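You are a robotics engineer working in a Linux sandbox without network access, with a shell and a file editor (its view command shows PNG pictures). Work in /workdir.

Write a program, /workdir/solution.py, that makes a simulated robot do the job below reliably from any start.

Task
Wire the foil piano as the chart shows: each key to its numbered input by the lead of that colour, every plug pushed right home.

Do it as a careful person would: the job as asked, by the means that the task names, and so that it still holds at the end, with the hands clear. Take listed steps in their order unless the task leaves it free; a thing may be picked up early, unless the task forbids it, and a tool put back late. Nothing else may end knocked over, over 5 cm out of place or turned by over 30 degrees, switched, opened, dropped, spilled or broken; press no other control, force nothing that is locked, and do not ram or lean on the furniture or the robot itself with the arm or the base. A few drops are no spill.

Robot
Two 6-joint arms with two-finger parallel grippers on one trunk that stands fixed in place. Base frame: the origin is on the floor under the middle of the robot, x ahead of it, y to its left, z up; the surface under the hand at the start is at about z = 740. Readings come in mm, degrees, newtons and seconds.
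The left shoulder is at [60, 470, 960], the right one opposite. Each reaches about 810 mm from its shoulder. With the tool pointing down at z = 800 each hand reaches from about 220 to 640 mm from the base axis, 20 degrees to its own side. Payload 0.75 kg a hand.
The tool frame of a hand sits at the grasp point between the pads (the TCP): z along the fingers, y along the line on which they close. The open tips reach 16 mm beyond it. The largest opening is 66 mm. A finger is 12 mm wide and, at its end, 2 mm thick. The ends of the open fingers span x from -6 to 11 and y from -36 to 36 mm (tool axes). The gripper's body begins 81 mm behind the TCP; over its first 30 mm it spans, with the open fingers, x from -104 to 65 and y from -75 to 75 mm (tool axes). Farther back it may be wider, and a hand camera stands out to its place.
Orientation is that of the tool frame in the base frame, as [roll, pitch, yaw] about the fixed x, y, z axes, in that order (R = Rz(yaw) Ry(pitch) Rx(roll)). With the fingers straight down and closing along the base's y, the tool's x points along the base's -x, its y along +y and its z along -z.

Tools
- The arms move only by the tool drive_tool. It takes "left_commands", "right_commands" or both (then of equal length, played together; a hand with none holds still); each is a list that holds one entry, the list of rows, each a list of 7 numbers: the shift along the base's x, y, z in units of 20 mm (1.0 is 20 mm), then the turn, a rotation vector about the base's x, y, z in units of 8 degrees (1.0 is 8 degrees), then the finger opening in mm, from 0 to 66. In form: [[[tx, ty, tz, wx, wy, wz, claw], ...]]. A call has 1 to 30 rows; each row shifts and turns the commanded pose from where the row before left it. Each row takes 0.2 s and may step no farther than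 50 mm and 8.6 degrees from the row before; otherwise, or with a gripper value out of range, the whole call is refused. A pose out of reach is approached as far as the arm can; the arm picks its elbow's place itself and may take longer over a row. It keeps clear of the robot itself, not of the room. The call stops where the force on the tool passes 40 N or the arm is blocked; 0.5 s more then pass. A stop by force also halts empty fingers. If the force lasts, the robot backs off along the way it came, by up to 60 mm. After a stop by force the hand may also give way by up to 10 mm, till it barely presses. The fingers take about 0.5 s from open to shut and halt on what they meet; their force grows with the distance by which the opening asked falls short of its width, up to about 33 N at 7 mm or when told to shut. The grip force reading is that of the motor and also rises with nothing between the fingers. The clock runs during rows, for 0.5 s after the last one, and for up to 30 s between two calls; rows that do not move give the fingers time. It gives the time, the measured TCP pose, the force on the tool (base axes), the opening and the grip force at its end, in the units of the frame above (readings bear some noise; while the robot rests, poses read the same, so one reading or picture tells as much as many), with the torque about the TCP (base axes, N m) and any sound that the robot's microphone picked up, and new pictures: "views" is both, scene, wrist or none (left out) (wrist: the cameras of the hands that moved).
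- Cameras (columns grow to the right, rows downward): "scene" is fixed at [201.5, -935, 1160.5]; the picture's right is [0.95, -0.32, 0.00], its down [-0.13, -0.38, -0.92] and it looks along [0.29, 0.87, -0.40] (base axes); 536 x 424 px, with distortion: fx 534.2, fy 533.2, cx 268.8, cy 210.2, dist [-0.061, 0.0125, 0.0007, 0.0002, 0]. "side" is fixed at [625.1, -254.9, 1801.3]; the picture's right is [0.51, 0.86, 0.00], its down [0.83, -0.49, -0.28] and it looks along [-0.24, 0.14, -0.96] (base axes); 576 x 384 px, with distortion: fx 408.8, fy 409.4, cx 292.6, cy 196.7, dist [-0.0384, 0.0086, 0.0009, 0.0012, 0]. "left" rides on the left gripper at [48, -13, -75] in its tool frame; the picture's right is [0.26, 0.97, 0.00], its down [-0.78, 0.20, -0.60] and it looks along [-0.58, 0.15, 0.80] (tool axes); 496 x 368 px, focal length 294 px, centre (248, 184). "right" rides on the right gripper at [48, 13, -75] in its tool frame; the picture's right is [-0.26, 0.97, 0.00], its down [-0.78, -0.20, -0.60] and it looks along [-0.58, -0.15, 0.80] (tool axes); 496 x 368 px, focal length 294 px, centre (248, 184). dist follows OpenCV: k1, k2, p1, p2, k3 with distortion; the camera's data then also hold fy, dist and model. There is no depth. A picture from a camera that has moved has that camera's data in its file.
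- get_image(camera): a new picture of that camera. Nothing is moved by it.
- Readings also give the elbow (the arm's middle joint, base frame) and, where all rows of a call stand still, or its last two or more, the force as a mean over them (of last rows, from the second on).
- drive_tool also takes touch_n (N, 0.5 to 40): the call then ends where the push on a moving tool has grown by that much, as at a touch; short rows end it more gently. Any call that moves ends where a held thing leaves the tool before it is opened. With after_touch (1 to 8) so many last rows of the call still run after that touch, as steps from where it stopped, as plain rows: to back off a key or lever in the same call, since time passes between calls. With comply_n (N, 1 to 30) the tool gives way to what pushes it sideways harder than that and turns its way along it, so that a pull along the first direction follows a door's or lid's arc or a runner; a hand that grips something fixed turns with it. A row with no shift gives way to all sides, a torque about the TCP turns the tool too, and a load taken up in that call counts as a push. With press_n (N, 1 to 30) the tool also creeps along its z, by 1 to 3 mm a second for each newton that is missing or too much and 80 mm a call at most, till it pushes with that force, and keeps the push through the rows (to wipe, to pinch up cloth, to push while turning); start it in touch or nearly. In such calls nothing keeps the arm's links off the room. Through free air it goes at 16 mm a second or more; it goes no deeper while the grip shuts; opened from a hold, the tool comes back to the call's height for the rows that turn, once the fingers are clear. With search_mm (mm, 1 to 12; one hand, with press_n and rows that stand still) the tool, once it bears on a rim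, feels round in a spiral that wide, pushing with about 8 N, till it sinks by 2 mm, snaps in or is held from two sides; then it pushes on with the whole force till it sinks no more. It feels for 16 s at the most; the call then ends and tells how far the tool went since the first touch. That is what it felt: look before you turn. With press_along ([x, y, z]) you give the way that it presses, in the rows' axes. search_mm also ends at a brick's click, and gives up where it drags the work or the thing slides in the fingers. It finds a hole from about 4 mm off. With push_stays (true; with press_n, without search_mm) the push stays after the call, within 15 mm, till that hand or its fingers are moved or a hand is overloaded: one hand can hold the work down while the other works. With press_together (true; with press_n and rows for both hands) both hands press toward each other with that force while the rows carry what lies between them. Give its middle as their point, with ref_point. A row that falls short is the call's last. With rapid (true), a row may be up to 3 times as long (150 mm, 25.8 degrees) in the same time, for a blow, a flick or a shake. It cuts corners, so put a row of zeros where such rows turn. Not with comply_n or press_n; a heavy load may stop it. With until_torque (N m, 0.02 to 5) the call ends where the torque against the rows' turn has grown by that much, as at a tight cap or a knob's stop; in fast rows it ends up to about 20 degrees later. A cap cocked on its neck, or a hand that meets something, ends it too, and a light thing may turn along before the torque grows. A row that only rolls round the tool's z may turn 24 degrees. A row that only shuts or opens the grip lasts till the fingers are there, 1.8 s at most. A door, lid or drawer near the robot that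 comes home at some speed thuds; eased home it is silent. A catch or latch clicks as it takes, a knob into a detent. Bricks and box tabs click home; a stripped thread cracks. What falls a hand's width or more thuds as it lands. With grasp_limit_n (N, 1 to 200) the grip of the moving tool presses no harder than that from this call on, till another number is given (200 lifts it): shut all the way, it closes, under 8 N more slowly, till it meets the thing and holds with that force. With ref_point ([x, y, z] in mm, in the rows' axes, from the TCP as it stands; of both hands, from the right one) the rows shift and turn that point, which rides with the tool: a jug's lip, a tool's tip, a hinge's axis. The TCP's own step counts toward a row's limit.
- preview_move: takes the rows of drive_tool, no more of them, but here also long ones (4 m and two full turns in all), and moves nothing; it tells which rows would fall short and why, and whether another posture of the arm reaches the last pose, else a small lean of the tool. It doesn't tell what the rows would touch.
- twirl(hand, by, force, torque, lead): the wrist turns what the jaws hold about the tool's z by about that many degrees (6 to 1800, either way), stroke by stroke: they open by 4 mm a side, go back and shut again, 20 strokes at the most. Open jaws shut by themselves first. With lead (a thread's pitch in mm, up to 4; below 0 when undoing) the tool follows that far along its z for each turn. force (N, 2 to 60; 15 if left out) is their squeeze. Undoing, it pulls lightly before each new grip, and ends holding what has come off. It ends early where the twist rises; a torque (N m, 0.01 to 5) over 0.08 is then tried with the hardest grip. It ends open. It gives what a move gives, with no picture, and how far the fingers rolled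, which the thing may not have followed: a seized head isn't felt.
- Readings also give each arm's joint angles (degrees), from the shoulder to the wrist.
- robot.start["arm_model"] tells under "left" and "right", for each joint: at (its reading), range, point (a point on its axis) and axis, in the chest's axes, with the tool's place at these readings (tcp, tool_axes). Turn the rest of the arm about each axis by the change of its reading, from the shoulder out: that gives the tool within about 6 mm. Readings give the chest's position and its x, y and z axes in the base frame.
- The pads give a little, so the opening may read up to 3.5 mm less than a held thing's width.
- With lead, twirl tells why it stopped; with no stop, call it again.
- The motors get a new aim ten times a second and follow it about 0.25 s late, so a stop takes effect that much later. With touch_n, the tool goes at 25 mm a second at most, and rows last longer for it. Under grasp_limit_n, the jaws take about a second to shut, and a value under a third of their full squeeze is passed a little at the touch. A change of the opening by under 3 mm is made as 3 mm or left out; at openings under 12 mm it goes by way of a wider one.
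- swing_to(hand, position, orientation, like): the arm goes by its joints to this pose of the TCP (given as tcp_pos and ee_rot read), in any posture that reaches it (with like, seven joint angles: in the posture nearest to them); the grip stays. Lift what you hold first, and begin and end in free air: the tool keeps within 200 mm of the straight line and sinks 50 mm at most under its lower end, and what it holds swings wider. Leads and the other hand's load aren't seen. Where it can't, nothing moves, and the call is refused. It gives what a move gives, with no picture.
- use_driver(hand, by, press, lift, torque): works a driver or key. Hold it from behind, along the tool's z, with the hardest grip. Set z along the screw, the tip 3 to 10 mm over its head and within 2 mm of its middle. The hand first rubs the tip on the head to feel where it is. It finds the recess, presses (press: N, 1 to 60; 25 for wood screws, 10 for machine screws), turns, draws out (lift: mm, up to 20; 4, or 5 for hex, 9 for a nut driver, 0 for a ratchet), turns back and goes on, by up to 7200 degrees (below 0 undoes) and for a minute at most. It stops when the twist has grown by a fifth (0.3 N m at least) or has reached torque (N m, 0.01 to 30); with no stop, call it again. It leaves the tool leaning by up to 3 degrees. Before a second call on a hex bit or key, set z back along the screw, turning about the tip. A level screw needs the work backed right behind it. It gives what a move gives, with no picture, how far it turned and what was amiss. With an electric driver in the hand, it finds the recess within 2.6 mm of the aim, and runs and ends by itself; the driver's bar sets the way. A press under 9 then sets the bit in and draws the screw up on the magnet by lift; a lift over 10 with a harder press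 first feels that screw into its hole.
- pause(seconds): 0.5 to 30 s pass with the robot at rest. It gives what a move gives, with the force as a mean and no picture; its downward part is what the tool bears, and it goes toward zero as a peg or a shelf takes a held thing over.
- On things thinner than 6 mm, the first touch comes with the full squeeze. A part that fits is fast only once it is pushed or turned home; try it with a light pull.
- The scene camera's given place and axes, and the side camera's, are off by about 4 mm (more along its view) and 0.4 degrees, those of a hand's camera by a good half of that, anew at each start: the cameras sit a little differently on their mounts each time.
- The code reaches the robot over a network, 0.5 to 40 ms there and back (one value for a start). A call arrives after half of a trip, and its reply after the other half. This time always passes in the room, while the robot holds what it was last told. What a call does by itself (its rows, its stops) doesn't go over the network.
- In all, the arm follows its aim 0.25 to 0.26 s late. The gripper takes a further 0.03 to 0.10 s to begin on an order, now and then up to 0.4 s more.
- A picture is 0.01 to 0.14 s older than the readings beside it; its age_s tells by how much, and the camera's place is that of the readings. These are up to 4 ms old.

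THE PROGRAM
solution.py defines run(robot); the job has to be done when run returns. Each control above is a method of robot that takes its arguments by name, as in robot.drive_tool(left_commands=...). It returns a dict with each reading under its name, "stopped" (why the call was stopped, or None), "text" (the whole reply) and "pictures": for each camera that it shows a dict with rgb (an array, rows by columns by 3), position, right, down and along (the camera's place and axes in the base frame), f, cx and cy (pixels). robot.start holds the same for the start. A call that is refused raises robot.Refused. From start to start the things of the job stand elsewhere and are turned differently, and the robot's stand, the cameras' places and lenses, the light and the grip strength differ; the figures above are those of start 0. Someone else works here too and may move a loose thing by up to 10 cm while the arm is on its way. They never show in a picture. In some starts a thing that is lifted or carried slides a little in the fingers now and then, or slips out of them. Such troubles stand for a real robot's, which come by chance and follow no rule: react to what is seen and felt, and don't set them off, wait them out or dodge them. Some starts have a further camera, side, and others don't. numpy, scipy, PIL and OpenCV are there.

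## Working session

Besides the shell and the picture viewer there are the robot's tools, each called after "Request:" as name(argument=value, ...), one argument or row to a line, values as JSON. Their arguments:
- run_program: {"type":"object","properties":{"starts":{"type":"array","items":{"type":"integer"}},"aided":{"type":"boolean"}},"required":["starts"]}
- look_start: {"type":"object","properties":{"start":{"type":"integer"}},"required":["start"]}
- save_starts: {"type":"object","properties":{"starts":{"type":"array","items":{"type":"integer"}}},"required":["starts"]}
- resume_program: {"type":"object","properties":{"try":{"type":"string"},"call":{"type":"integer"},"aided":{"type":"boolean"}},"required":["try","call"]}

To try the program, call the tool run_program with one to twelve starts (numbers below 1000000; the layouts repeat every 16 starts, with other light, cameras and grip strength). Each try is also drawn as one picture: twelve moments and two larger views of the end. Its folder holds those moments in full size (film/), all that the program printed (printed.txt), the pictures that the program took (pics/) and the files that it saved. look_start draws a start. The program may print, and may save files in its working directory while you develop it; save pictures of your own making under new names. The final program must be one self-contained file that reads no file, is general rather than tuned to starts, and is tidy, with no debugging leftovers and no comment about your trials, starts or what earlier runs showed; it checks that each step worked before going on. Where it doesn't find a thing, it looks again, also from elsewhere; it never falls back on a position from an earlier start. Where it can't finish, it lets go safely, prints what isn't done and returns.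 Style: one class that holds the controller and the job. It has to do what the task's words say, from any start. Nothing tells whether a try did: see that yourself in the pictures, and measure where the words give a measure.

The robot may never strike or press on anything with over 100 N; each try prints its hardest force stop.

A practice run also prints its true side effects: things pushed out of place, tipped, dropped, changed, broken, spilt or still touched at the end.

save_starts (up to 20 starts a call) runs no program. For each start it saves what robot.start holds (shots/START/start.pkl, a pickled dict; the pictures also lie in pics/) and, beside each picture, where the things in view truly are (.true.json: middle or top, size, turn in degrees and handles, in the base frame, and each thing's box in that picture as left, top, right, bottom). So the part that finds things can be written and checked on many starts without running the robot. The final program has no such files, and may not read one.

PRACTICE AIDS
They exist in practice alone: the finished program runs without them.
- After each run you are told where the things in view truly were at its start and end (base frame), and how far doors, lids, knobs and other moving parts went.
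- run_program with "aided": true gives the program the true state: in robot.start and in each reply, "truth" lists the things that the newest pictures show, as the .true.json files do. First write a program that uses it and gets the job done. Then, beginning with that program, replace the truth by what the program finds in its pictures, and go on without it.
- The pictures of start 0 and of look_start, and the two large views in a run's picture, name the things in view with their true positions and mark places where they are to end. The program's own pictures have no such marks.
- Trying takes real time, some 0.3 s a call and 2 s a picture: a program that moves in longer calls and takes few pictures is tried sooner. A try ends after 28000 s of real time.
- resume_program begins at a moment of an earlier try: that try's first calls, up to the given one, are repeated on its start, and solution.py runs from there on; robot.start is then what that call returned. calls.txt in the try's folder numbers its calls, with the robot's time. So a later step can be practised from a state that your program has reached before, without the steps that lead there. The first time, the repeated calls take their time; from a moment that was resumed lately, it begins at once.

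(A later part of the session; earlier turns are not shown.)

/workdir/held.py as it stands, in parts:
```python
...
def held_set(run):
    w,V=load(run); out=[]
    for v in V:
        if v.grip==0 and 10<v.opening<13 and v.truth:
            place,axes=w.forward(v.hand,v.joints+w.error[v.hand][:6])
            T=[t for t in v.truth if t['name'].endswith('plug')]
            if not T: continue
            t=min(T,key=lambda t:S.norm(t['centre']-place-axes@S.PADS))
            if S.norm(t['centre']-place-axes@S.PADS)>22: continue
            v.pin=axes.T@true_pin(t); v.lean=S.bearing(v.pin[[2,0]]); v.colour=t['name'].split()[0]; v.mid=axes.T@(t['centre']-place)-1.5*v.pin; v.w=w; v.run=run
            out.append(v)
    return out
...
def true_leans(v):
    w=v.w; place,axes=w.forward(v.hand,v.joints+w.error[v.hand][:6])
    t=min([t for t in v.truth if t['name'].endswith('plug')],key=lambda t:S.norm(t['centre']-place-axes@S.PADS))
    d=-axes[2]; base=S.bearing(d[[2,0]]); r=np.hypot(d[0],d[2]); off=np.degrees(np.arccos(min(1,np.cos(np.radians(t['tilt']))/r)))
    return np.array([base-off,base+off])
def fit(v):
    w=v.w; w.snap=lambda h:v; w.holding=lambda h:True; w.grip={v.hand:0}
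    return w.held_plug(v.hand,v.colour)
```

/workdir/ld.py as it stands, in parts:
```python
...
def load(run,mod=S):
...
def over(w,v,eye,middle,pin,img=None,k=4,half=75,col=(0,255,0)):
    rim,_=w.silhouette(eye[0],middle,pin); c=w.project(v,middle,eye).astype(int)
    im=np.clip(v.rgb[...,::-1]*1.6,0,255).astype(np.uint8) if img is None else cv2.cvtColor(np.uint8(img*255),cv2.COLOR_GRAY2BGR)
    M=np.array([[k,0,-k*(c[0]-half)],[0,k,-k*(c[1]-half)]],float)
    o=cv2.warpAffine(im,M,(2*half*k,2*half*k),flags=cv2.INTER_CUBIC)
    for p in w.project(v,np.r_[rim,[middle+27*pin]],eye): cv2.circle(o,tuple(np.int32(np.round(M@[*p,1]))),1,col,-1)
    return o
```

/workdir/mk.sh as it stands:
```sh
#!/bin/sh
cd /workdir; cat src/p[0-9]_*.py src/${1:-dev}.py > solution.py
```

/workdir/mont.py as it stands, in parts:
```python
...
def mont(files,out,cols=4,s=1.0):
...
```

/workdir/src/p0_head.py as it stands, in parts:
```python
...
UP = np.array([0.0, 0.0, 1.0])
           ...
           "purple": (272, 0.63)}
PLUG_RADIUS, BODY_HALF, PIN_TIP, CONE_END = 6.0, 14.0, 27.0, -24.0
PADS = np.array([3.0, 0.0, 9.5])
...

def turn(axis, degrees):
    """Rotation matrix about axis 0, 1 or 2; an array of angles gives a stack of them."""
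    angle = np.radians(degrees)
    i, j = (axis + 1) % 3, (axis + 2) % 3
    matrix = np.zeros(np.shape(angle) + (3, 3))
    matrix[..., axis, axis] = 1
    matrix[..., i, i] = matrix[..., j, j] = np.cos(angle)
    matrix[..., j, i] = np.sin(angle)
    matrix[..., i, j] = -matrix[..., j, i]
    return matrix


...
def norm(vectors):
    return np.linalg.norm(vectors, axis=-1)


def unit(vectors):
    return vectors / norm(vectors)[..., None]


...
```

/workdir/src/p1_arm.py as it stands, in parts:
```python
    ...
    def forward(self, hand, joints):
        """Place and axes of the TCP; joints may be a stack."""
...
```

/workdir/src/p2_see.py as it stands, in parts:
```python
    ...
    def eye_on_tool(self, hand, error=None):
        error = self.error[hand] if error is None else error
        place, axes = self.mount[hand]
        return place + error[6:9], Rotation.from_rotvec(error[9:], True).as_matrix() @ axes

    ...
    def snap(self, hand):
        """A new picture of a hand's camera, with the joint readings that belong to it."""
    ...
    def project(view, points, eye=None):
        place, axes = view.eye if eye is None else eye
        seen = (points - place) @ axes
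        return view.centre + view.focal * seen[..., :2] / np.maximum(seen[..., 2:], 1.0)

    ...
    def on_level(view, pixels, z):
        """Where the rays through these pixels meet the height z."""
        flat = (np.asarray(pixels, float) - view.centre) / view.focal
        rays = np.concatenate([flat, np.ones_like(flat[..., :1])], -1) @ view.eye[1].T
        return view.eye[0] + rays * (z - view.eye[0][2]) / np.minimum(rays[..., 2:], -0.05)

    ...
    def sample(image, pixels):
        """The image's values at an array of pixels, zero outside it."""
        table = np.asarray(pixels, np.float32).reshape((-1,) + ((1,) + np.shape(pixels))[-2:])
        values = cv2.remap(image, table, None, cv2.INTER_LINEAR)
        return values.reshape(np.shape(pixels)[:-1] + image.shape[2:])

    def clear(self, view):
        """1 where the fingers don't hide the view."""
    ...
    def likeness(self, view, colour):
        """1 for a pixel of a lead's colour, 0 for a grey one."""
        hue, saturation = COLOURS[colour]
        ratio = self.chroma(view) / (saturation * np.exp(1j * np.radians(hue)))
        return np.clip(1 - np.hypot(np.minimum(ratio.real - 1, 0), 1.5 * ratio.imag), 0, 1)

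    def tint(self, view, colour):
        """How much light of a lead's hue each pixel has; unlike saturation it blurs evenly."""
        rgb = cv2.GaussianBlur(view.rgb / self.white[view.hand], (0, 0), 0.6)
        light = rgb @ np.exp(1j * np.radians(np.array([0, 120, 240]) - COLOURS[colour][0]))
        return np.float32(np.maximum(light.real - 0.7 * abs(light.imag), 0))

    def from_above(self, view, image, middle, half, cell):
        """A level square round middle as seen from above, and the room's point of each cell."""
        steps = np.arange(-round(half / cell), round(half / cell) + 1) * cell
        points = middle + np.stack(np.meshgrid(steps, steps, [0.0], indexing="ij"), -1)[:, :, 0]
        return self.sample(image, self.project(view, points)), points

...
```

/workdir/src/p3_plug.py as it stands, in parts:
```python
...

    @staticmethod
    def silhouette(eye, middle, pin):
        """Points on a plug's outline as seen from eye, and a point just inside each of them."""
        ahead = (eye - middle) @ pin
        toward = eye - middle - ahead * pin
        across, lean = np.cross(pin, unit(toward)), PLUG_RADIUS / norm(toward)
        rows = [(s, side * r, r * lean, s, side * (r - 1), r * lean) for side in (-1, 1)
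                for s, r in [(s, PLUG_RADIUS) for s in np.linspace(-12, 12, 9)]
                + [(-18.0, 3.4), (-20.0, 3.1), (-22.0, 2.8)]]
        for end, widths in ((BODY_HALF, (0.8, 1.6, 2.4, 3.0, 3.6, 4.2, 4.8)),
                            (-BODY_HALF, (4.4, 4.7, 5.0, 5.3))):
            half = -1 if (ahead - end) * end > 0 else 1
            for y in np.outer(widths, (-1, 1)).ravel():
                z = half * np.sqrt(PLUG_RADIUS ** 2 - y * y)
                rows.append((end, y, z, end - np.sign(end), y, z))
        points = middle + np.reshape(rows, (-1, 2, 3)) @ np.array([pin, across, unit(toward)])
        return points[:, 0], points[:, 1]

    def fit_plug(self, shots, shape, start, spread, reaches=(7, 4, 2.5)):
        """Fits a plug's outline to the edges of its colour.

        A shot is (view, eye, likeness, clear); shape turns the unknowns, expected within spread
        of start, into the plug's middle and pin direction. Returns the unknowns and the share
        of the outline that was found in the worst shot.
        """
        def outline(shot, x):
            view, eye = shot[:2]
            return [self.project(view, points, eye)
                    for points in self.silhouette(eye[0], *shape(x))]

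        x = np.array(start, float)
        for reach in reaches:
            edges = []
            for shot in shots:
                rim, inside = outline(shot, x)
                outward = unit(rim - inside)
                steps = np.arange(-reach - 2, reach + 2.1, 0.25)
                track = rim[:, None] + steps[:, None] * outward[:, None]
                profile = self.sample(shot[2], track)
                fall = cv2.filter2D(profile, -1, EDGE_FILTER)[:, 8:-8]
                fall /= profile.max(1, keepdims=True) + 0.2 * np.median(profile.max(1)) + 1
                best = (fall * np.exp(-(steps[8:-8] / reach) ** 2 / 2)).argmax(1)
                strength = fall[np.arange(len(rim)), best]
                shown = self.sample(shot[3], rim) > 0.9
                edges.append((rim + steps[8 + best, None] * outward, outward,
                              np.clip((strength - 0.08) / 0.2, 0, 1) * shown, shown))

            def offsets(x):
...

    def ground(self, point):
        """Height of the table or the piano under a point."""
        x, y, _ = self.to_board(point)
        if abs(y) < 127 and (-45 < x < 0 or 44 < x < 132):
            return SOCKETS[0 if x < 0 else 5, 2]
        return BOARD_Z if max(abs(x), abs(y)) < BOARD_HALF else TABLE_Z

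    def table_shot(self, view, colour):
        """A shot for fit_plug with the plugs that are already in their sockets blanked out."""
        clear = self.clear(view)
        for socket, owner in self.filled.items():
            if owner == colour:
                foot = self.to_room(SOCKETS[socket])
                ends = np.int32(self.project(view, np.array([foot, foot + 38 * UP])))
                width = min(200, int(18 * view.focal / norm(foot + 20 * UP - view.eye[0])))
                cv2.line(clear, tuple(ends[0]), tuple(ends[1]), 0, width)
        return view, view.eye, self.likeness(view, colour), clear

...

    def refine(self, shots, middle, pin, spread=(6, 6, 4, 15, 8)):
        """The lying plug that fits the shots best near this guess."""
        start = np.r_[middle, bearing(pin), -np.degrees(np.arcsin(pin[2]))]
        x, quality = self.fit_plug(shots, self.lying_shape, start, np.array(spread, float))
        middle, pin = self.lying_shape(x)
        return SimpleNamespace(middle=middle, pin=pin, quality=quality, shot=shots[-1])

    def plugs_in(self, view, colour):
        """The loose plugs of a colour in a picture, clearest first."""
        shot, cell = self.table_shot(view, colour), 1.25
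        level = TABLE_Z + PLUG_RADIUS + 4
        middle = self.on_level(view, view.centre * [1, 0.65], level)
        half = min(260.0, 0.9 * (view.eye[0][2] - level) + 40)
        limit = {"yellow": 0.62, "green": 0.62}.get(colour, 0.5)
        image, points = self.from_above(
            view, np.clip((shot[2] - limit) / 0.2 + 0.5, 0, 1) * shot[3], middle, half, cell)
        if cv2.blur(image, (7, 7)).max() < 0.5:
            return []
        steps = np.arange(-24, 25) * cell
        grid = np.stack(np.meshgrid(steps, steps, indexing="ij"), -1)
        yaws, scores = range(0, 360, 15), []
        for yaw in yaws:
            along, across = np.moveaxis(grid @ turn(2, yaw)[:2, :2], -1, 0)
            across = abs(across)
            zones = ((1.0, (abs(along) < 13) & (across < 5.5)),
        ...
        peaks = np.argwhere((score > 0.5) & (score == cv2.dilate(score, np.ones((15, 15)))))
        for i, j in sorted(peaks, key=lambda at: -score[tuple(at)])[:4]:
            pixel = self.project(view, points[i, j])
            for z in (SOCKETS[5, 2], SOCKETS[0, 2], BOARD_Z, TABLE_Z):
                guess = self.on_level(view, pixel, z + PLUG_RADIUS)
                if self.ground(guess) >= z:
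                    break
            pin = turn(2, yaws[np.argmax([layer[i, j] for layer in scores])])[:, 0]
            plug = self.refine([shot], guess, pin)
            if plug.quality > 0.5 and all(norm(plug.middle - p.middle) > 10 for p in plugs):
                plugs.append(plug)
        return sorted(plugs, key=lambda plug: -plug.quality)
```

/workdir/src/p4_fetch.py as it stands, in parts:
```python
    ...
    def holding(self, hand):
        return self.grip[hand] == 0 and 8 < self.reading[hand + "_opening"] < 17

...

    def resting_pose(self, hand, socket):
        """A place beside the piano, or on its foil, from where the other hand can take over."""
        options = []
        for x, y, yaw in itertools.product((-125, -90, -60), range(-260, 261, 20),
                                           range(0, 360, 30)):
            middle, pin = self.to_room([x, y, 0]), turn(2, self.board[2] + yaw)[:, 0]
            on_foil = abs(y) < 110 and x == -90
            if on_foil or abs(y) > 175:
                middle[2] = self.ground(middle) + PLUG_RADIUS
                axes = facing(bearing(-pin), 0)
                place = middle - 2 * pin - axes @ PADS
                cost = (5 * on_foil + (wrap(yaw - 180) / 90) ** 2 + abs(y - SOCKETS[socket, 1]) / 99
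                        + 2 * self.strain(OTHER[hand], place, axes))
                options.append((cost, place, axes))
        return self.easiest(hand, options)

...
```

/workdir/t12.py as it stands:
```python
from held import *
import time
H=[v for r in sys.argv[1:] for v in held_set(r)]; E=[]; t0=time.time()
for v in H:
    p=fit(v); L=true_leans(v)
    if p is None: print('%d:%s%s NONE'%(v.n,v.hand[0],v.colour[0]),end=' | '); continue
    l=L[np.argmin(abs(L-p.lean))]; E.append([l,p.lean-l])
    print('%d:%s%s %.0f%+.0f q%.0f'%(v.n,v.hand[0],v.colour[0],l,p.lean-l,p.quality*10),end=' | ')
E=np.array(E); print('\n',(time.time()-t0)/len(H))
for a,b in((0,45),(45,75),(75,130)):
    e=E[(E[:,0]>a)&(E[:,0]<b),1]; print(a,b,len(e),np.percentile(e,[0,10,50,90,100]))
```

View /workdir/v/a.png

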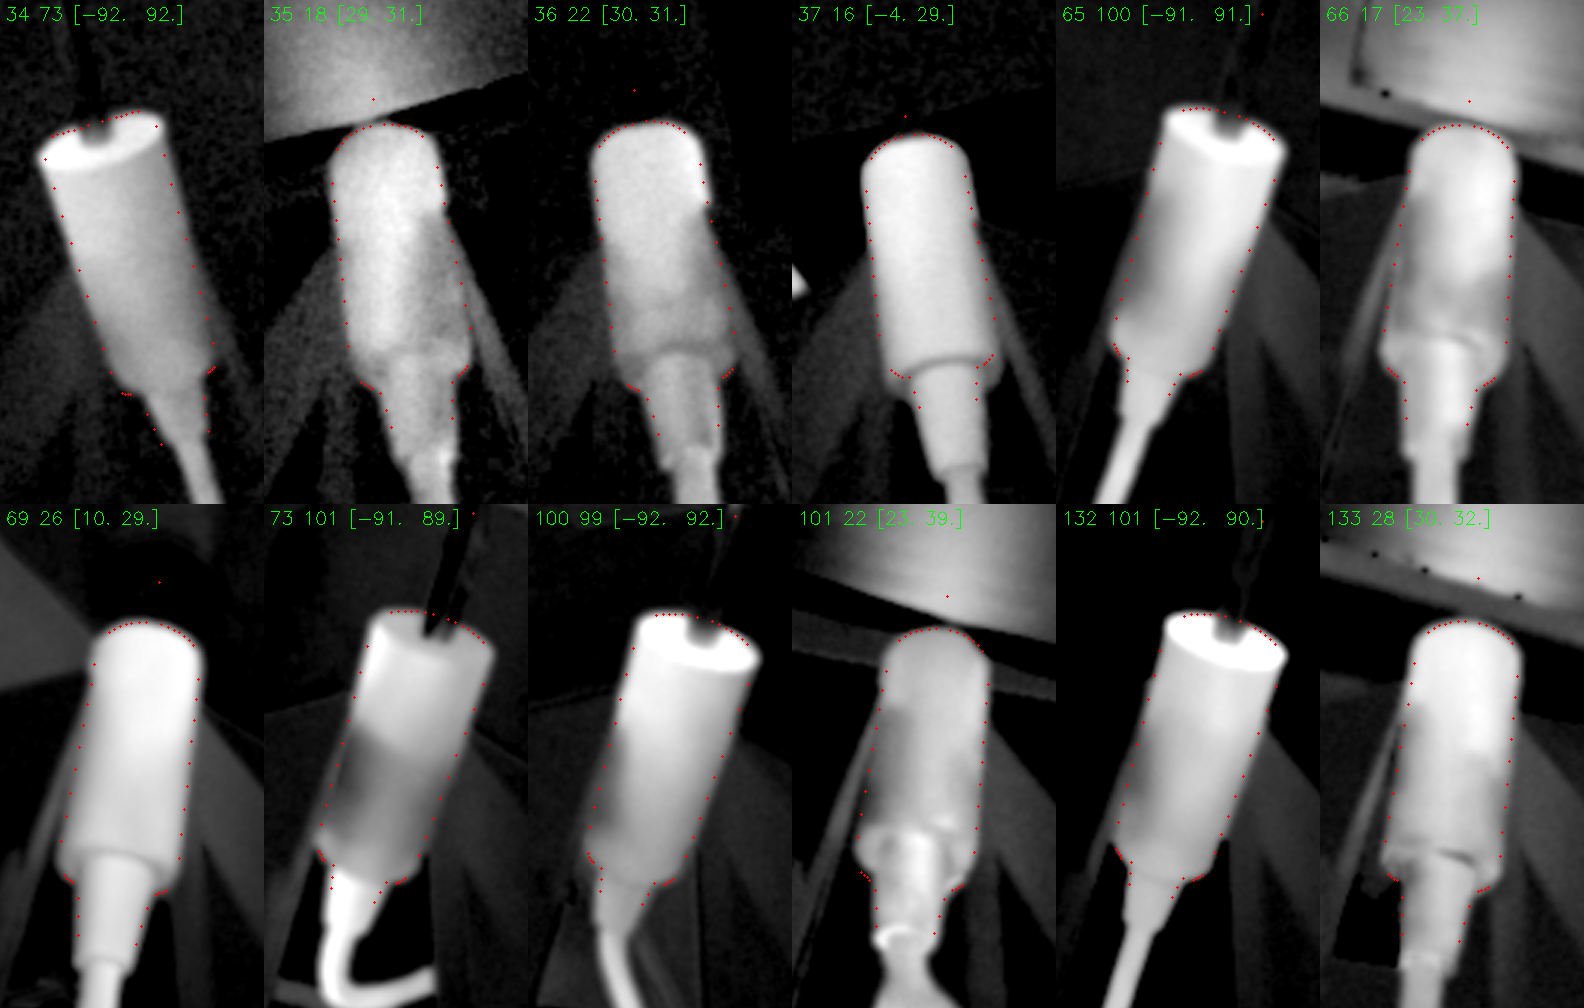

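```bash
cd /workdir && cat > t14.py <<'E'
from held import *
w,V=load('013_start1'); H={v.n:v for v in held_set('013_start1')}
ims=[]
for n,c in ((33,'purple'),(64,'yellow'),(92,'blue'),(131,'red'),(165,'green')):
    v=V[n]; P=w.plugs_in(v,c); 
    pl,ax=w.forward(v.hand,v.joints+w.error[v.hand][:6]); p=min(P,key=lambda p:S.norm(p.middle-pl))
    sh=(v,v.eye,w.tint(v,c),w.clear(v))
    q=w.refine([sh],np.r_[p.middle[:2],746],S.unit(p.pin*[1,1,0]),(6,6,.01,15,.01))
    # rectify on z=746 plane in plug frame
    s,t=np.meshgrid(np.arange(32,-32,-.08),np.arange(-10,10,.08),indexing='ij')
    X=q.middle+s[...,None]*q.pin+t[...,None]*np.cross(q.pin,S.UP)
    uv=w.project(v,X).astype(np.float32)
    im=cv2.remap(np.clip(v.rgb[...,::-1]*1.4,0,255).astype(np.uint8),uv,None,cv2.INTER_CUBIC)
    for a in (27,14,-14,-24): cv2.line(im,(0,int((32-a)/.08)),(30,int((32-a)/.08)),(0,0,255)); cv2.line(im,(220,int((32-a)/.08)),(250,int((32-a)/.08)),(0,0,255))
    for a in (-6,6): cv2.line(im,(int((10+a)/.08),150),(int((10+a)/.08),190),(0,0,255)); cv2.line(im,(int((10+a)/.08),610),(int((10+a)/.08),650),(0,0,255))
    rim,_=w.silhouette(v.eye[0],q.middle,q.pin); R=w.on_level(v,w.project(v,rim),746)-q.middle
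    for r in R: cv2.circle(im,(int((10+r@np.cross(q.pin,S.UP))/.08),int((32-r@q.pin)/.08)),1,(0,255,0),-1)
    ims.append(im); d=v.eye[0]-q.middle; print(n,S.norm(d),np.degrees(np.arcsin(S.unit(d)@q.pin)),[t['centre'] for t in v.truth if t['name']==c+' plug'],q.middle)
mont(ims,'v/a.png',5,1.2)
E
python3 t14.py
```

```text
33 136.85127148682304 18.209523015310847 [[426.0, -185.0, 746.0], [417.0, -224.0, 746.0]] [ 423.  -228.8  746. ]
64 151.73552546517135 17.453691961045553 [[301.0, 256.0, 746.0], [319.0, 220.0, 746.0]] [309.9 253.5 746. ]
92 133.66909736648216 24.15608156328098 [[450.0, -270.0, 746.0], [446.0, -309.0, 746.0]] [ 450.8 -314.2  746. ]
131 139.24522907283625 18.626771597626355 [[433.0, 277.0, 746.0], [456.0, 232.0, 746.0]] [442.1 274.3 746. ]
165 138.29716654170156 18.178549180298713 [[454.0, 415.0, 746.0], [440.0, 379.0, 746.0]] [464.1 411.6 746. ]
```

View /workdir/v/a.png

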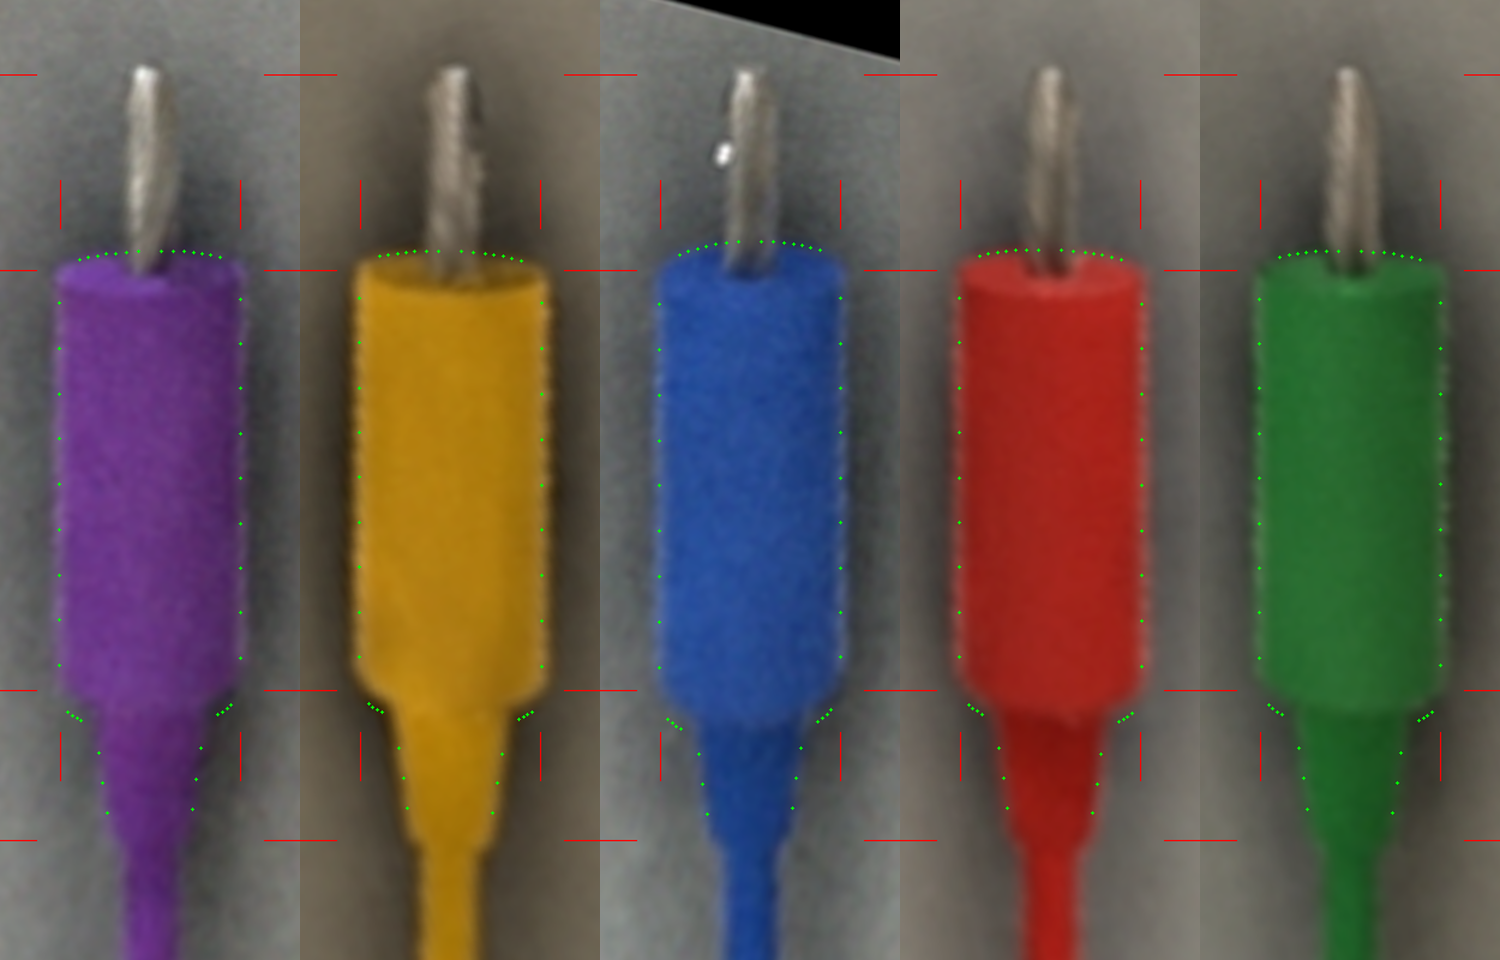

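```bash
cd /workdir && python3 - <<'E'
s=open('src/p0_head.py').read()
s=s.replace("= 6.0, 14.0, 27.0, -24.0","= 6.0, 13.5, 27.5, -23.5")
open('src/p0_head.py','w').write(s)
s=open('src/p3_plug.py').read()
s=s.replace("np.linspace(-12, 12, 9)]","np.linspace(-11.5, 11.5, 9)]").replace("[(-18.0, 3.4), (-20.0, 3.1), (-22.0, 2.8)]]","[(-18.0, 3.3), (-20.0, 3.05), (-22.0, 2.8)]]")
s=s.replace("return view, view.eye, self.likeness(view, colour), clear","return view, view.eye, self.tint(view, colour), clear")
s=s.replace('''        image, points = self.from_above(
            view, np.clip((shot[2] - limit) / 0.2 + 0.5, 0, 1) * shot[3], middle, half, cell)
''','''        mask = np.clip((self.likeness(view, colour) - limit) / 0.2 + 0.5, 0, 1) * shot[3]
        image, points = self.from_above(view, mask, middle, half, cell)
''')
open('src/p3_plug.py','w').write(s)
E
./mk.sh dev; sed -i 's/-1.5\*v.pin/-2*v.pin/' held.py; python3 t12.py 013_start1
```

```text
34:rp 92+1 q10 | 35:rp 29-8 q10 | 36:rp 30-5 q10 | 37:rp 29-11 q10 | 38:rp 20-10 q8 | 39:rp 21-14 q7 | 42:lp 75-4 q10 | 43:lp NONE | 44:lp NONE | 47:lp 75-1 q10 | 48:lp 40+8 q10 | 49:lp 25-5 q10 | 50:lp 24-6 q9 | 51:lp 61-12 q9 | 52:lp 83-18 q8 | 53:lp 15-1 q8 | 56:lp 76-4 q10 | 57:lp 108+0 q8 | 58:lp 108-1 q8 | 59:lp 108-3 q8 | 60:lp 107+1 q8 | 65:ly 91+4 q9 | 66:ly 23-3 q9 | 67:ly 22+2 q8 | 68:ly 23-0 q10 | 69:ly 29+1 q10 | 70:ly 35-0 q10 | 73:ly 89+6 q9 | 74:ly 30-4 q8 | 75:ly 30-13 q8 | 76:ly 29+2 q10 | 77:ly 82-8 q10 | 81:ly 88+2 q9 | 82:ly 16-4 q9 | 83:ly 16-0 q9 | 84:ly 17+1 q9 | 85:ly 17-11 q5 | 86:ly 147-31 q4 | 93:rb 99+3 q10 | 94:rb 103-15 q6 | 95:rb 102-14 q7 | 96:rb 102-34 q6 | 97:rb 107-2 q7 | 100:lb 92-2 q9 | 101:lb 23-1 q9 | 102:lb 21+1 q9 | 103:lb 28+1 q9 | 104:lb 33+3 q10 | 105:lb 32+5 q10 | 112:rb 90+5 q9 |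 113:rb 113-11 q5 | 114:rb 113-0 q8 | 117:rb 85+11 q10 | 118:rb 71-0 q4 | 119:rb NONE | 120:rb 72+51 q6 | 121:rb -5+17 q5 | 122:rb -11+81 q4 | 123:rb 169-80 q6 | 132:lr 90+6 q10 | 133:lr 32-1 q10 | 134:lr 14+1 q10 | 135:lr 15-6 q6 | 136:lr 15+1 q8 | 137:lr 18+2 q10 | 138:lr 19+2 q10 | 141:lr 75-1 q9 | 142:lr 12-0 q10 | 143:lr 13-1 q9 | 144:lr 12+1 q10 | 145:lr 43+3 q10 | 148:lr 90+6 q9 | 149:lr 26+1 q9 | 150:lr 34-0 q10 | 151:lr 26+1 q10 | 152:lr 89-8 q9 | 153:lr 132-14 q5 | 156:lr 95+5 q9 | 157:lr 25+4 q10 | 158:lr 34+1 q9 | 159:lr 36-3 q9 | 160:lr 106+1 q9 | 161:lr 136-12 q6 | 166:lg 89+3 q9 | 167:lg 13-2 q8 | 168:lg 12+1 q7 | 169:lg 12-1 q7 | 170:lg 79-5 q9 | 182:lg 70+1 q9 | 183:lg 15-0 q8 | 184:lg 15-0 q10 | 185:lg 4+4 q7 | 186:lg 42+13 q9 | 204:lg 70+1 q10 | 205:lg 24-5 q8 | 206:lg 24-3 q9 | 207:lg 28-1 q10 | 208:lg 83-10 q9 | 
 0.1697544273065061
0 45 52 [-13.5  -7.7  -0.4   3.3  12.7]
45 75 6 [-11.8  -6.4   0.3  25.9  50.6]
75 130 31 [-34.2 -14.2  -0.6   5.6  10.7]
```

```bash
cd /workdir && cat > t13.py <<'E'
from held import *
H={v.n:v for v in held_set(sys.argv[1])}; ims=[]
for n in map(int,sys.argv[2:]):
    v=H[n]; w=v.w; p=fit(v); e=w.eye_on_tool(v.hand); t=w.tint(v,v.colour)
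    c=w.project(v,p.middle,e).astype(int); t=np.clip(t/t[c[1]-30:c[1]+30,c[0]-15:c[0]+15].max(),0,1)
    for img in (None,t):
        o=over(w,v,e,p.middle,p.pin,img,k=5,half=84,col=(0,255,0) if img is None else (0,0,255))[60:,290:-270].copy(); cv2.putText(o,'%d %.0f %s'%(n,p.lean,true_leans(v).round()),(5,20),0,.6,(0,255,0))
        ims+=[o]
    print(n,p.middle,p.pin)
mont(ims,'v/a.png',6)
E
python3 t13.py 013_start1 35 36 37
```

```text
35 [ 5.4  0.4 10.5] [ 0.4 -0.   0.9]
36 [ 5.1  0.3 10.9] [ 0.4 -0.   0.9]
37 [ 4.5 -0.4 16.4] [ 0.3 -0.   1. ]
```

View /workdir/v/a.png

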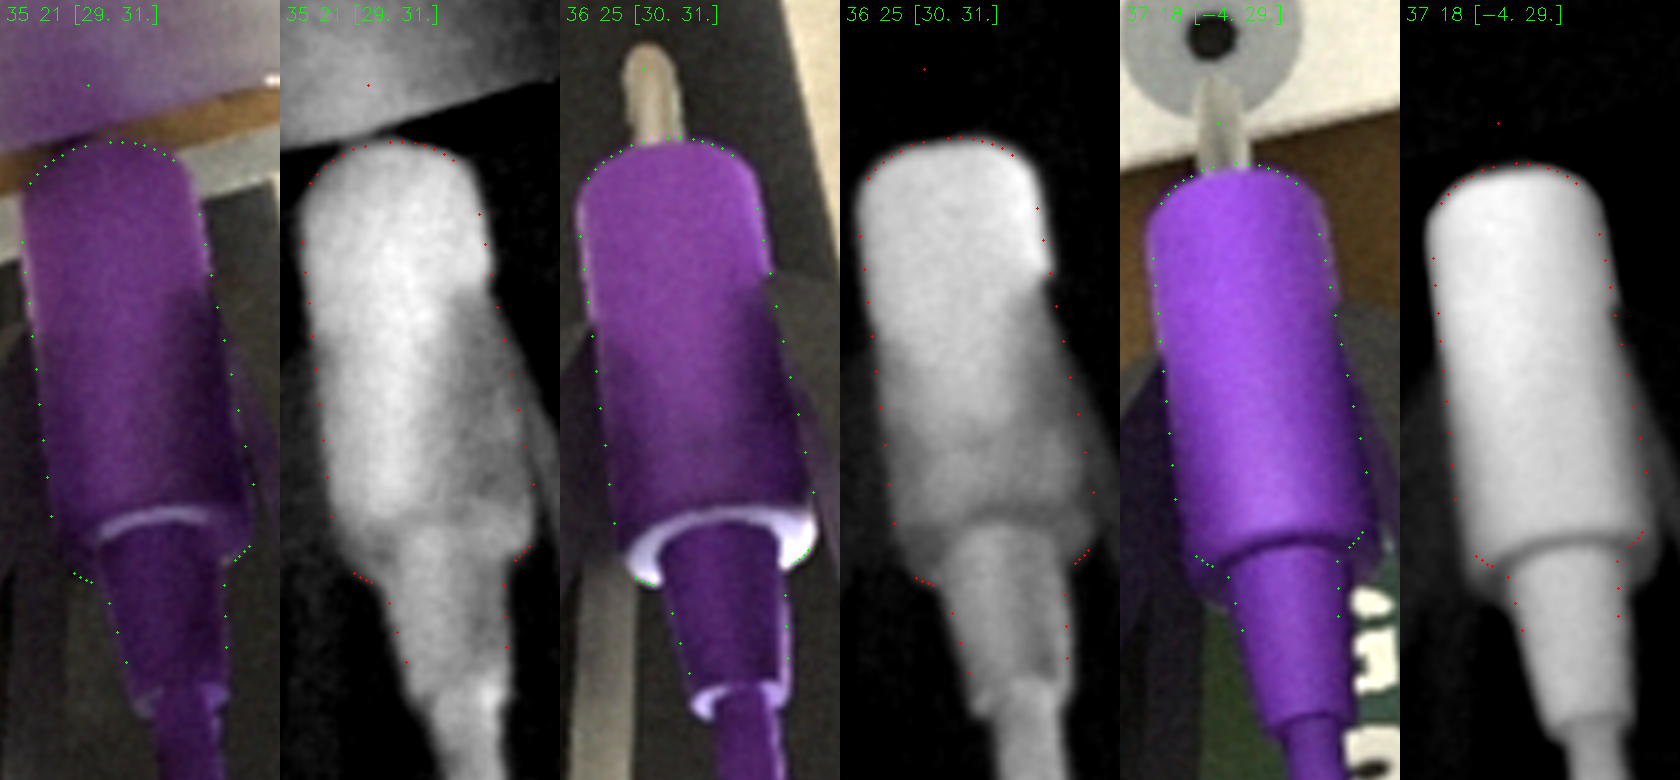

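```bash
cd /workdir && cp src/p3_plug.py exp/p3_old.py && python3 - <<'E'
s=open('src/p3_plug.py').read()
a=s.index('    @staticmethod\n    def silhouette'); b=s.index('    def ground(')
new='''    def shot(self, view, eye, colour, clear):
        """What fitting a plug needs of a picture: its tint, its brightness and its usable part."""
        gray = cv2.cvtColor(view.rgb, cv2.COLOR_RGB2GRAY).astype(np.float32)
        layers = [self.tint(view, colour), cv2.GaussianBlur(gray, (0, 0), 0.5), clear]
        return SimpleNamespace(view=view, eye=eye, layers=np.dstack(layers))

    def edges(self, shot, middle, pin):
        """Pixels, outward normals and weights of a plug's EDGES; middle and pin may be stacks."""
        ahead = ((shot.eye[0] - middle) * pin).sum(-1, keepdims=True)
        toward = shot.eye[0] - middle - ahead * pin
        frame = np.stack([pin, np.cross(pin, unit(toward)), unit(toward)], -2)
        along, radius, across, face, inner, _, weight = EDGES.T
        in_sight = (ahead - along) * face > 0
        depth = np.where(face == 0, radius ** 2 / norm(toward)[..., None],
                         np.sqrt(radius ** 2 - across ** 2) * np.where(in_sight > inner, -1, 1))
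        local = np.stack(np.broadcast_arrays(along, across, depth), -1)
        tangent = np.where(face[:, None] == 0, [1.0, 0, 0], np.cross([1.0, 0, 0], local))
        outward = np.stack([face, np.sign(across) * (face == 0), 0 * face], -1)
        pixels, onward, outward = (
            self.project(shot.view, middle[..., None, :] + (local + 0.1 * more) @ frame, shot.eye)
            for more in (0, tangent, outward))
        normals = unit(onward - pixels)[..., ::-1] * [1, -1]
        normals *= np.sign(((outward - pixels) * normals).sum(-1, keepdims=True))
        return pixels, normals, weight * (in_sight >= inner)

    def contrast(self, shot, pixels, normals, steps):
        """How steeply the picture changes across each edge at these steps along its normal."""
        inside, outside = (
            self.sample(shot.layers, pixels[..., None, :] + (steps + side)[:, None]
                        * normals[..., None, :]) for side in (-0.9, 0.9))
        level = np.maximum(inside, outside).max(-2, keepdims=True) + 12
        tint, gray, _ = np.moveaxis((inside - outside) / level, -1, 0)
        return np.where(EDGES[:, 5:6], tint, abs(gray)), inside[..., len(steps) // 2, 2] > 0.9

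    def fit_plug(self, shot, shape, start, spread, reaches):
        """Fits a plug to the edges in a shot; returns the unknowns and the share of edges found.

        shape turns the unknowns, expected within spread of start, into middle and pin direction.
        """
        x = np.array(start, float)
        for reach in reaches:
            pixels, normals, weights = self.edges(shot, *shape(x))
            steps = np.arange(-reach, reach + 0.1, 0.2)
            fall, shown = self.contrast(shot, pixels, normals, steps)
            best = (fall * np.exp(-(steps / reach) ** 2 / 2)).argmax(1)
            found = pixels + steps[best, None] * normals
            trust = np.clip(fall[np.arange(len(best)), best] / 0.12 - 0.4, 0, 1) * shown

            def offsets(x):
                return ((self.edges(shot, *shape(x))[0] - found) * normals).sum(1)

            def misfit(x):
                off = offsets(x) / (0.2 + reach / 5)
                return np.r_[np.sqrt(weights) * trust * off / np.sqrt(1 + (off / 2) ** 2),
                             (x - start) / spread]

            x = least_squares(misfit, x, x_scale=spread, max_nfev=8).x
        outline = weights * EDGES[:, 5]
        hit = (abs(offsets(x)) < 1.1) & (trust > 0.4)
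        return x, outline @ hit / max(outline @ shown, 0.6 * outline.sum())

'''
s=s[:a]+new+s[b:]
s=s.replace("return view, view.eye, self.tint(view, colour), clear","return self.shot(view, view.eye, colour, clear)")
s=s.replace('''    def refine(self, shots, middle, pin, spread=(6, 6, 4, 15, 8)):
        """The lying plug that fits the shots best near this guess."""''','''    def refine(self, shot, middle, pin):
        """The lying plug that fits a shot best near this guess."""''')
s=s.replace("self.fit_plug(shots, self.lying_shape, start, np.array(spread, float))","self.fit_plug(shot, self.lying_shape, start, np.array([6, 6, 4, 15, 8]),\n                                   (6, 3.5, 2))")
s=s.replace("quality=quality, shot=shots[-1])","quality=quality)").replace("* shot[3]\n        image","* shot.layers[..., 2]\n        image").replace("self.refine([shot],","self.refine(shot,")
open('src/p3_plug.py','w').write(s)

s=open('src/p0_head.py').read()
a=s.index('EDGE_FILTER'); b=s.index('\n\n\ndef turn')
s=s[:a]+'''
# Points on a plug's edges: how far along it, at what radius, how far across, which way the end
# face they lie on looks (0 on a flank), 1 if they show only on a face in sight, 1 if they are
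# edges of colour rather than of brightness, and their weight.
EDGES = np.array([(along, radius, side * across, *kind) for side in (-1, 1)
                  for alongs, radius, acrosses, *kind in (
    (np.linspace(-11.5, 11.5, 9), 6.0, [6.0], 0, 0, 1, 1.0),
    ([-18.0], 3.3, [3.3], 0, 0, 1, 1.0),
    ([-21.0], 2.9, [2.9], 0, 0, 1, 1.0),
    ([20.0, 22.0, 24.0], 1.8, [1.8], 0, 0, 0, 0.5),
    ([PIN_TIP], 1.0, [0.1, 0.5], 1, 0, 0, 1.0),
    ([BODY_HALF], 6.0, [2.4, 3.0, 3.6, 4.2, 4.8], 1, 0, 1, 1.0),
    ([BODY_HALF], 6.0, [0.8, 2.2, 3.6], 1, 1, 0, 0.7),
    ([-BODY_HALF], 6.0, [4.5, 4.9, 5.3], -1, 0, 1, 1.0),
    ([-BODY_HALF], 6.0, [0.8, 2.2, 3.4, 4.4], -1, 1, 0, 0.7),
    ([-BODY_HALF], 3.8, [0.8, 2.2], -1, 1, 0, 0.5),
    ([CONE_END], 2.6, [0.5, 1.5], -1, 1, 0, 0.7)) for along in alongs for across in acrosses])'''+s[b:]
open('src/p0_head.py','w').write(s)

s=open('src/p4_fetch.py').read()
a=s.index('    @staticmethod\n    def held_shape'); b=s.index('    def resting_pose(')
s=s[:a]+'''    @staticmethod
    def held_shape(x):
        pin = turn(1, x[..., 3]) @ turn(0, x[..., 4]) @ UP
        return x[..., :3] + x[..., 5:] * pin, pin

    def held_plug(self, hand, colour):
        """The plug in the fingers, in the tool's frame; lean is its angle to their direction."""
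        if not self.holding(hand):
            return None
        view = self.snap(hand)
        shot = self.shot(view, self.eye_on_tool(hand), colour,
                         np.ones(view.rgb.shape[:2], np.float32))
        spread = np.array([1.5, 1.5, 1.5, 20, 3, 5])

        def score(guesses):
            pixels, normals, weights = self.edges(shot, *self.held_shape(guesses))
            falls = [self.contrast(shot, *edge, np.zeros(1))[0][..., 0] for edge in zip(
                *(np.array_split(array, len(guesses) // 300 + 1) for array in (pixels, normals)))]
            return (np.tanh(np.concatenate(falls) / 0.25) * weights).sum(1) - 0.5 * (
                ((guesses[:, :3] - PADS) / spread[:3]) ** 2).sum(1)

        guesses = np.array([[*PADS + [0, y, 0], lean, skew, ahead] for lean in range(0, 126, 5)
                            for y in np.arange(-1.5, 1.6, 0.5) for skew in (-2, 0, 2)
                            for ahead in np.arange(-7, 11, 0.7)])
        random = np.random.default_rng(0)
        for size in (1.0, 0.7, 0.5, 0.35, 0.25):
            guesses = guesses[np.argsort(-score(guesses))[:60]]
            moves = random.normal(size=(25, 60, 6)) * [0.7, 0.2, 0.7, 3, 1, 0.3] * size
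            guesses = np.vstack([guesses, *(guesses + moves)])
        x, quality = self.fit_plug(shot, self.held_shape, guesses[score(guesses).argmax()],
                                   spread / 2, (1.6, 1.2))
        middle, pin = self.held_shape(x)
        if quality < 0.4:
            return None
        return SimpleNamespace(middle=middle, pin=pin, lean=x[3], view=view, quality=quality,
                               tip=middle + PIN_TIP * pin)

'''+s[b:]
open('src/p4_fetch.py','w').write(s)
s=open('ld.py').read()
s=s.replace("rim,_=w.silhouette(eye[0],middle,pin); c=","px,nr,wt=w.edges(NS(view=v,eye=eye),middle,pin); c=").replace("for p in w.project(v,np.r_[rim,[middle+27*pin]],eye):","for p in px[wt>0]:")
open('ld.py','w').write(s)
E
./mk.sh dev; python3 t12.py 013_start1
```

```text
34:rp 92+1 q10 | 35:rp 29+1 q10 | 36:rp 30-1 q10 | 37:rp 29+2 q10 | 38:rp 21+2 q10 | 39:rp 21-4 q10 | 42:lp 75+1 q10 | 43:lp NONE | 44:lp 24-11 q5 | 47:lp 75+1 q10 | 48:lp 40-9 q10 | 49:lp 25+0 q10 | 50:lp 36+10 q10 | 51:lp 61-12 q10 | 52:lp 17+13 q6 | 53:lp 15+10 q7 | 56:lp 76+1 q10 | 57:lp 108+2 q9 | 58:lp 108+1 q9 | 59:lp 108+1 q9 | 60:lp 107+2 q9 | 65:ly 91+1 q10 | 66:ly 23-0 q9 | 67:ly 22+0 q10 | 68:ly 23-0 q10 | 69:ly 29+2 q10 | 70:ly 35+1 q10 | 73:ly 89+2 q9 | 74:ly 30+3 q10 | 75:ly 30+1 q9 | 76:ly 29+3 q10 | 77:ly 82-15 q10 | 81:ly 88-16 q9 | 82:ly 16-0 q9 | 83:ly 16-1 q10 | 84:ly 17+1 q9 | 85:ly 17+0 q8 | 86:ly 17+0 q7 | 93:rb 99+2 q10 | 94:rb 103-11 q7 | 95:rb 102-59 q9 | 96:rb 102-58 q9 | 97:rb 107-37 q9 | 100:lb 92+2 q10 | 101:lb 23+1 q9 | 102:lb 21+0 q10 | 103:lb 28+4 q10 | 104:lb 33+0 q10 | 105:lb 32+8 q10 | 112:rb 90-19 q9 | 113:rb 113-28 q6 | 114:rb 113-10 q7 | 117:rb 85+1 q10 | 118:rb -11-1 q9 | 119:rb -11-2 q9 | 120:rb -12-0 q9 | 121:rb -13+1 q9 | 122:rb -11+9 q8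 | 123:rb -11+10 q6 | 132:lr 90+2 q10 | 133:lr 32+1 q10 | 134:lr 14+1 q10 | 135:lr 15+0 q10 | 136:lr 15+3 q9 | 137:lr 18+4 q10 | 138:lr 19+4 q10 | 141:lr 75-16 q10 | 142:lr 12+1 q10 | 143:lr 13-1 q10 | 144:lr 12+2 q10 | 145:lr 43-1 q10 | 148:lr 90+1 q9 | 149:lr 26+3 q9 | 150:lr 26+1 q10 | 151:lr 26+3 q10 | 152:lr 89+1 q10 | 153:lr -88+92 q7 | 156:lr 95+2 q10 | 157:lr 35-0 q10 | 158:lr 34-2 q10 | 159:lr 36-1 q10 | 160:lr 106+1 q10 | 161:lr 136-7 q7 | 166:lg 89+2 q9 | 167:lg 13-1 q9 | 168:lg 12+1 q10 | 169:lg 12+3 q9 | 170:lg 79+2 q10 | 182:lg 70-1 q9 | 183:lg 15-0 q10 | 184:lg 15+0 q10 | 185:lg 18+1 q9 | 186:lg 42-3 q10 | 204:lg 70+1 q10 | 205:lg 24-1 q9 | 206:lg 24-1 q9 | 207:lg 28+1 q10 | 208:lg 83+1 q10 | 
 0.4824649752402792
0 45 55 [-10.7  -1.3   0.7   3.7  12.7]
45 75 4 [-12.1  -8.8   0.    1.3   1.4]
75 130 30 [-58.5 -28.7   1.1   1.9   2.4]
```

```bash
cd /workdir && cat > t13.py <<'E'
from held import *
H={v.n:v for v in held_set(sys.argv[1])}; ims=[]
for n in map(int,sys.argv[2:]):
    v=H[n]; w=v.w; p=fit(v); e=w.eye_on_tool(v.hand)
    if p is None: p=NS(middle=S.PADS,pin=S.UP,lean=-99)
    o=over(w,v,e,p.middle,p.pin,None,k=3,half=92)[:,140:-140].copy(); cv2.putText(o,'%d %.0f %s'%(n,p.lean,true_leans(v).round()),(5,20),0,.6,(0,255,0))
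    ims+=[o]; print(n,p.middle,p.pin,v.opening)
mont(ims,'v/a.png',6)
E
python3 t13.py 013_start1 43 48 49 50 51 77 81 95 105 112 141 39
```

```text
43 [3.  0.  9.5] [0. 0. 1.] 12.0
48 [-4.3 -1.   1.9] [0.5 0.  0.9] 12.0
49 [-3.9 -0.8  2.3] [0.4 0.  0.9] 12.0
50 [-5.1 -0.7  3.3] [ 0.7 -0.1  0.7] 11.0
51 [-6.6 -0.2  5.7] [ 0.7 -0.1  0.7] 11.0
77 [-3.9 -0.4  5.9] [0.9 0.  0.4] 10.8
81 [ 2.8 -0.8 10. ] [0.9 0.1 0.3] 11.0
95 [-0.3 -0.4  6.9] [ 0.7 -0.1  0.7] 12.0
105 [ 3.1 -0.6  6.2] [ 0.6 -0.   0.8] 11.0
112 [ 2.3 -0.1 10.3] [ 0.9 -0.1  0.3] 11.0
141 [ 7.9 -0.6 13.9] [0.9 0.1 0.5] 11.0
39 [ 3.4 -0.  11.8] [ 0.3 -0.   1. ] 11.0
```

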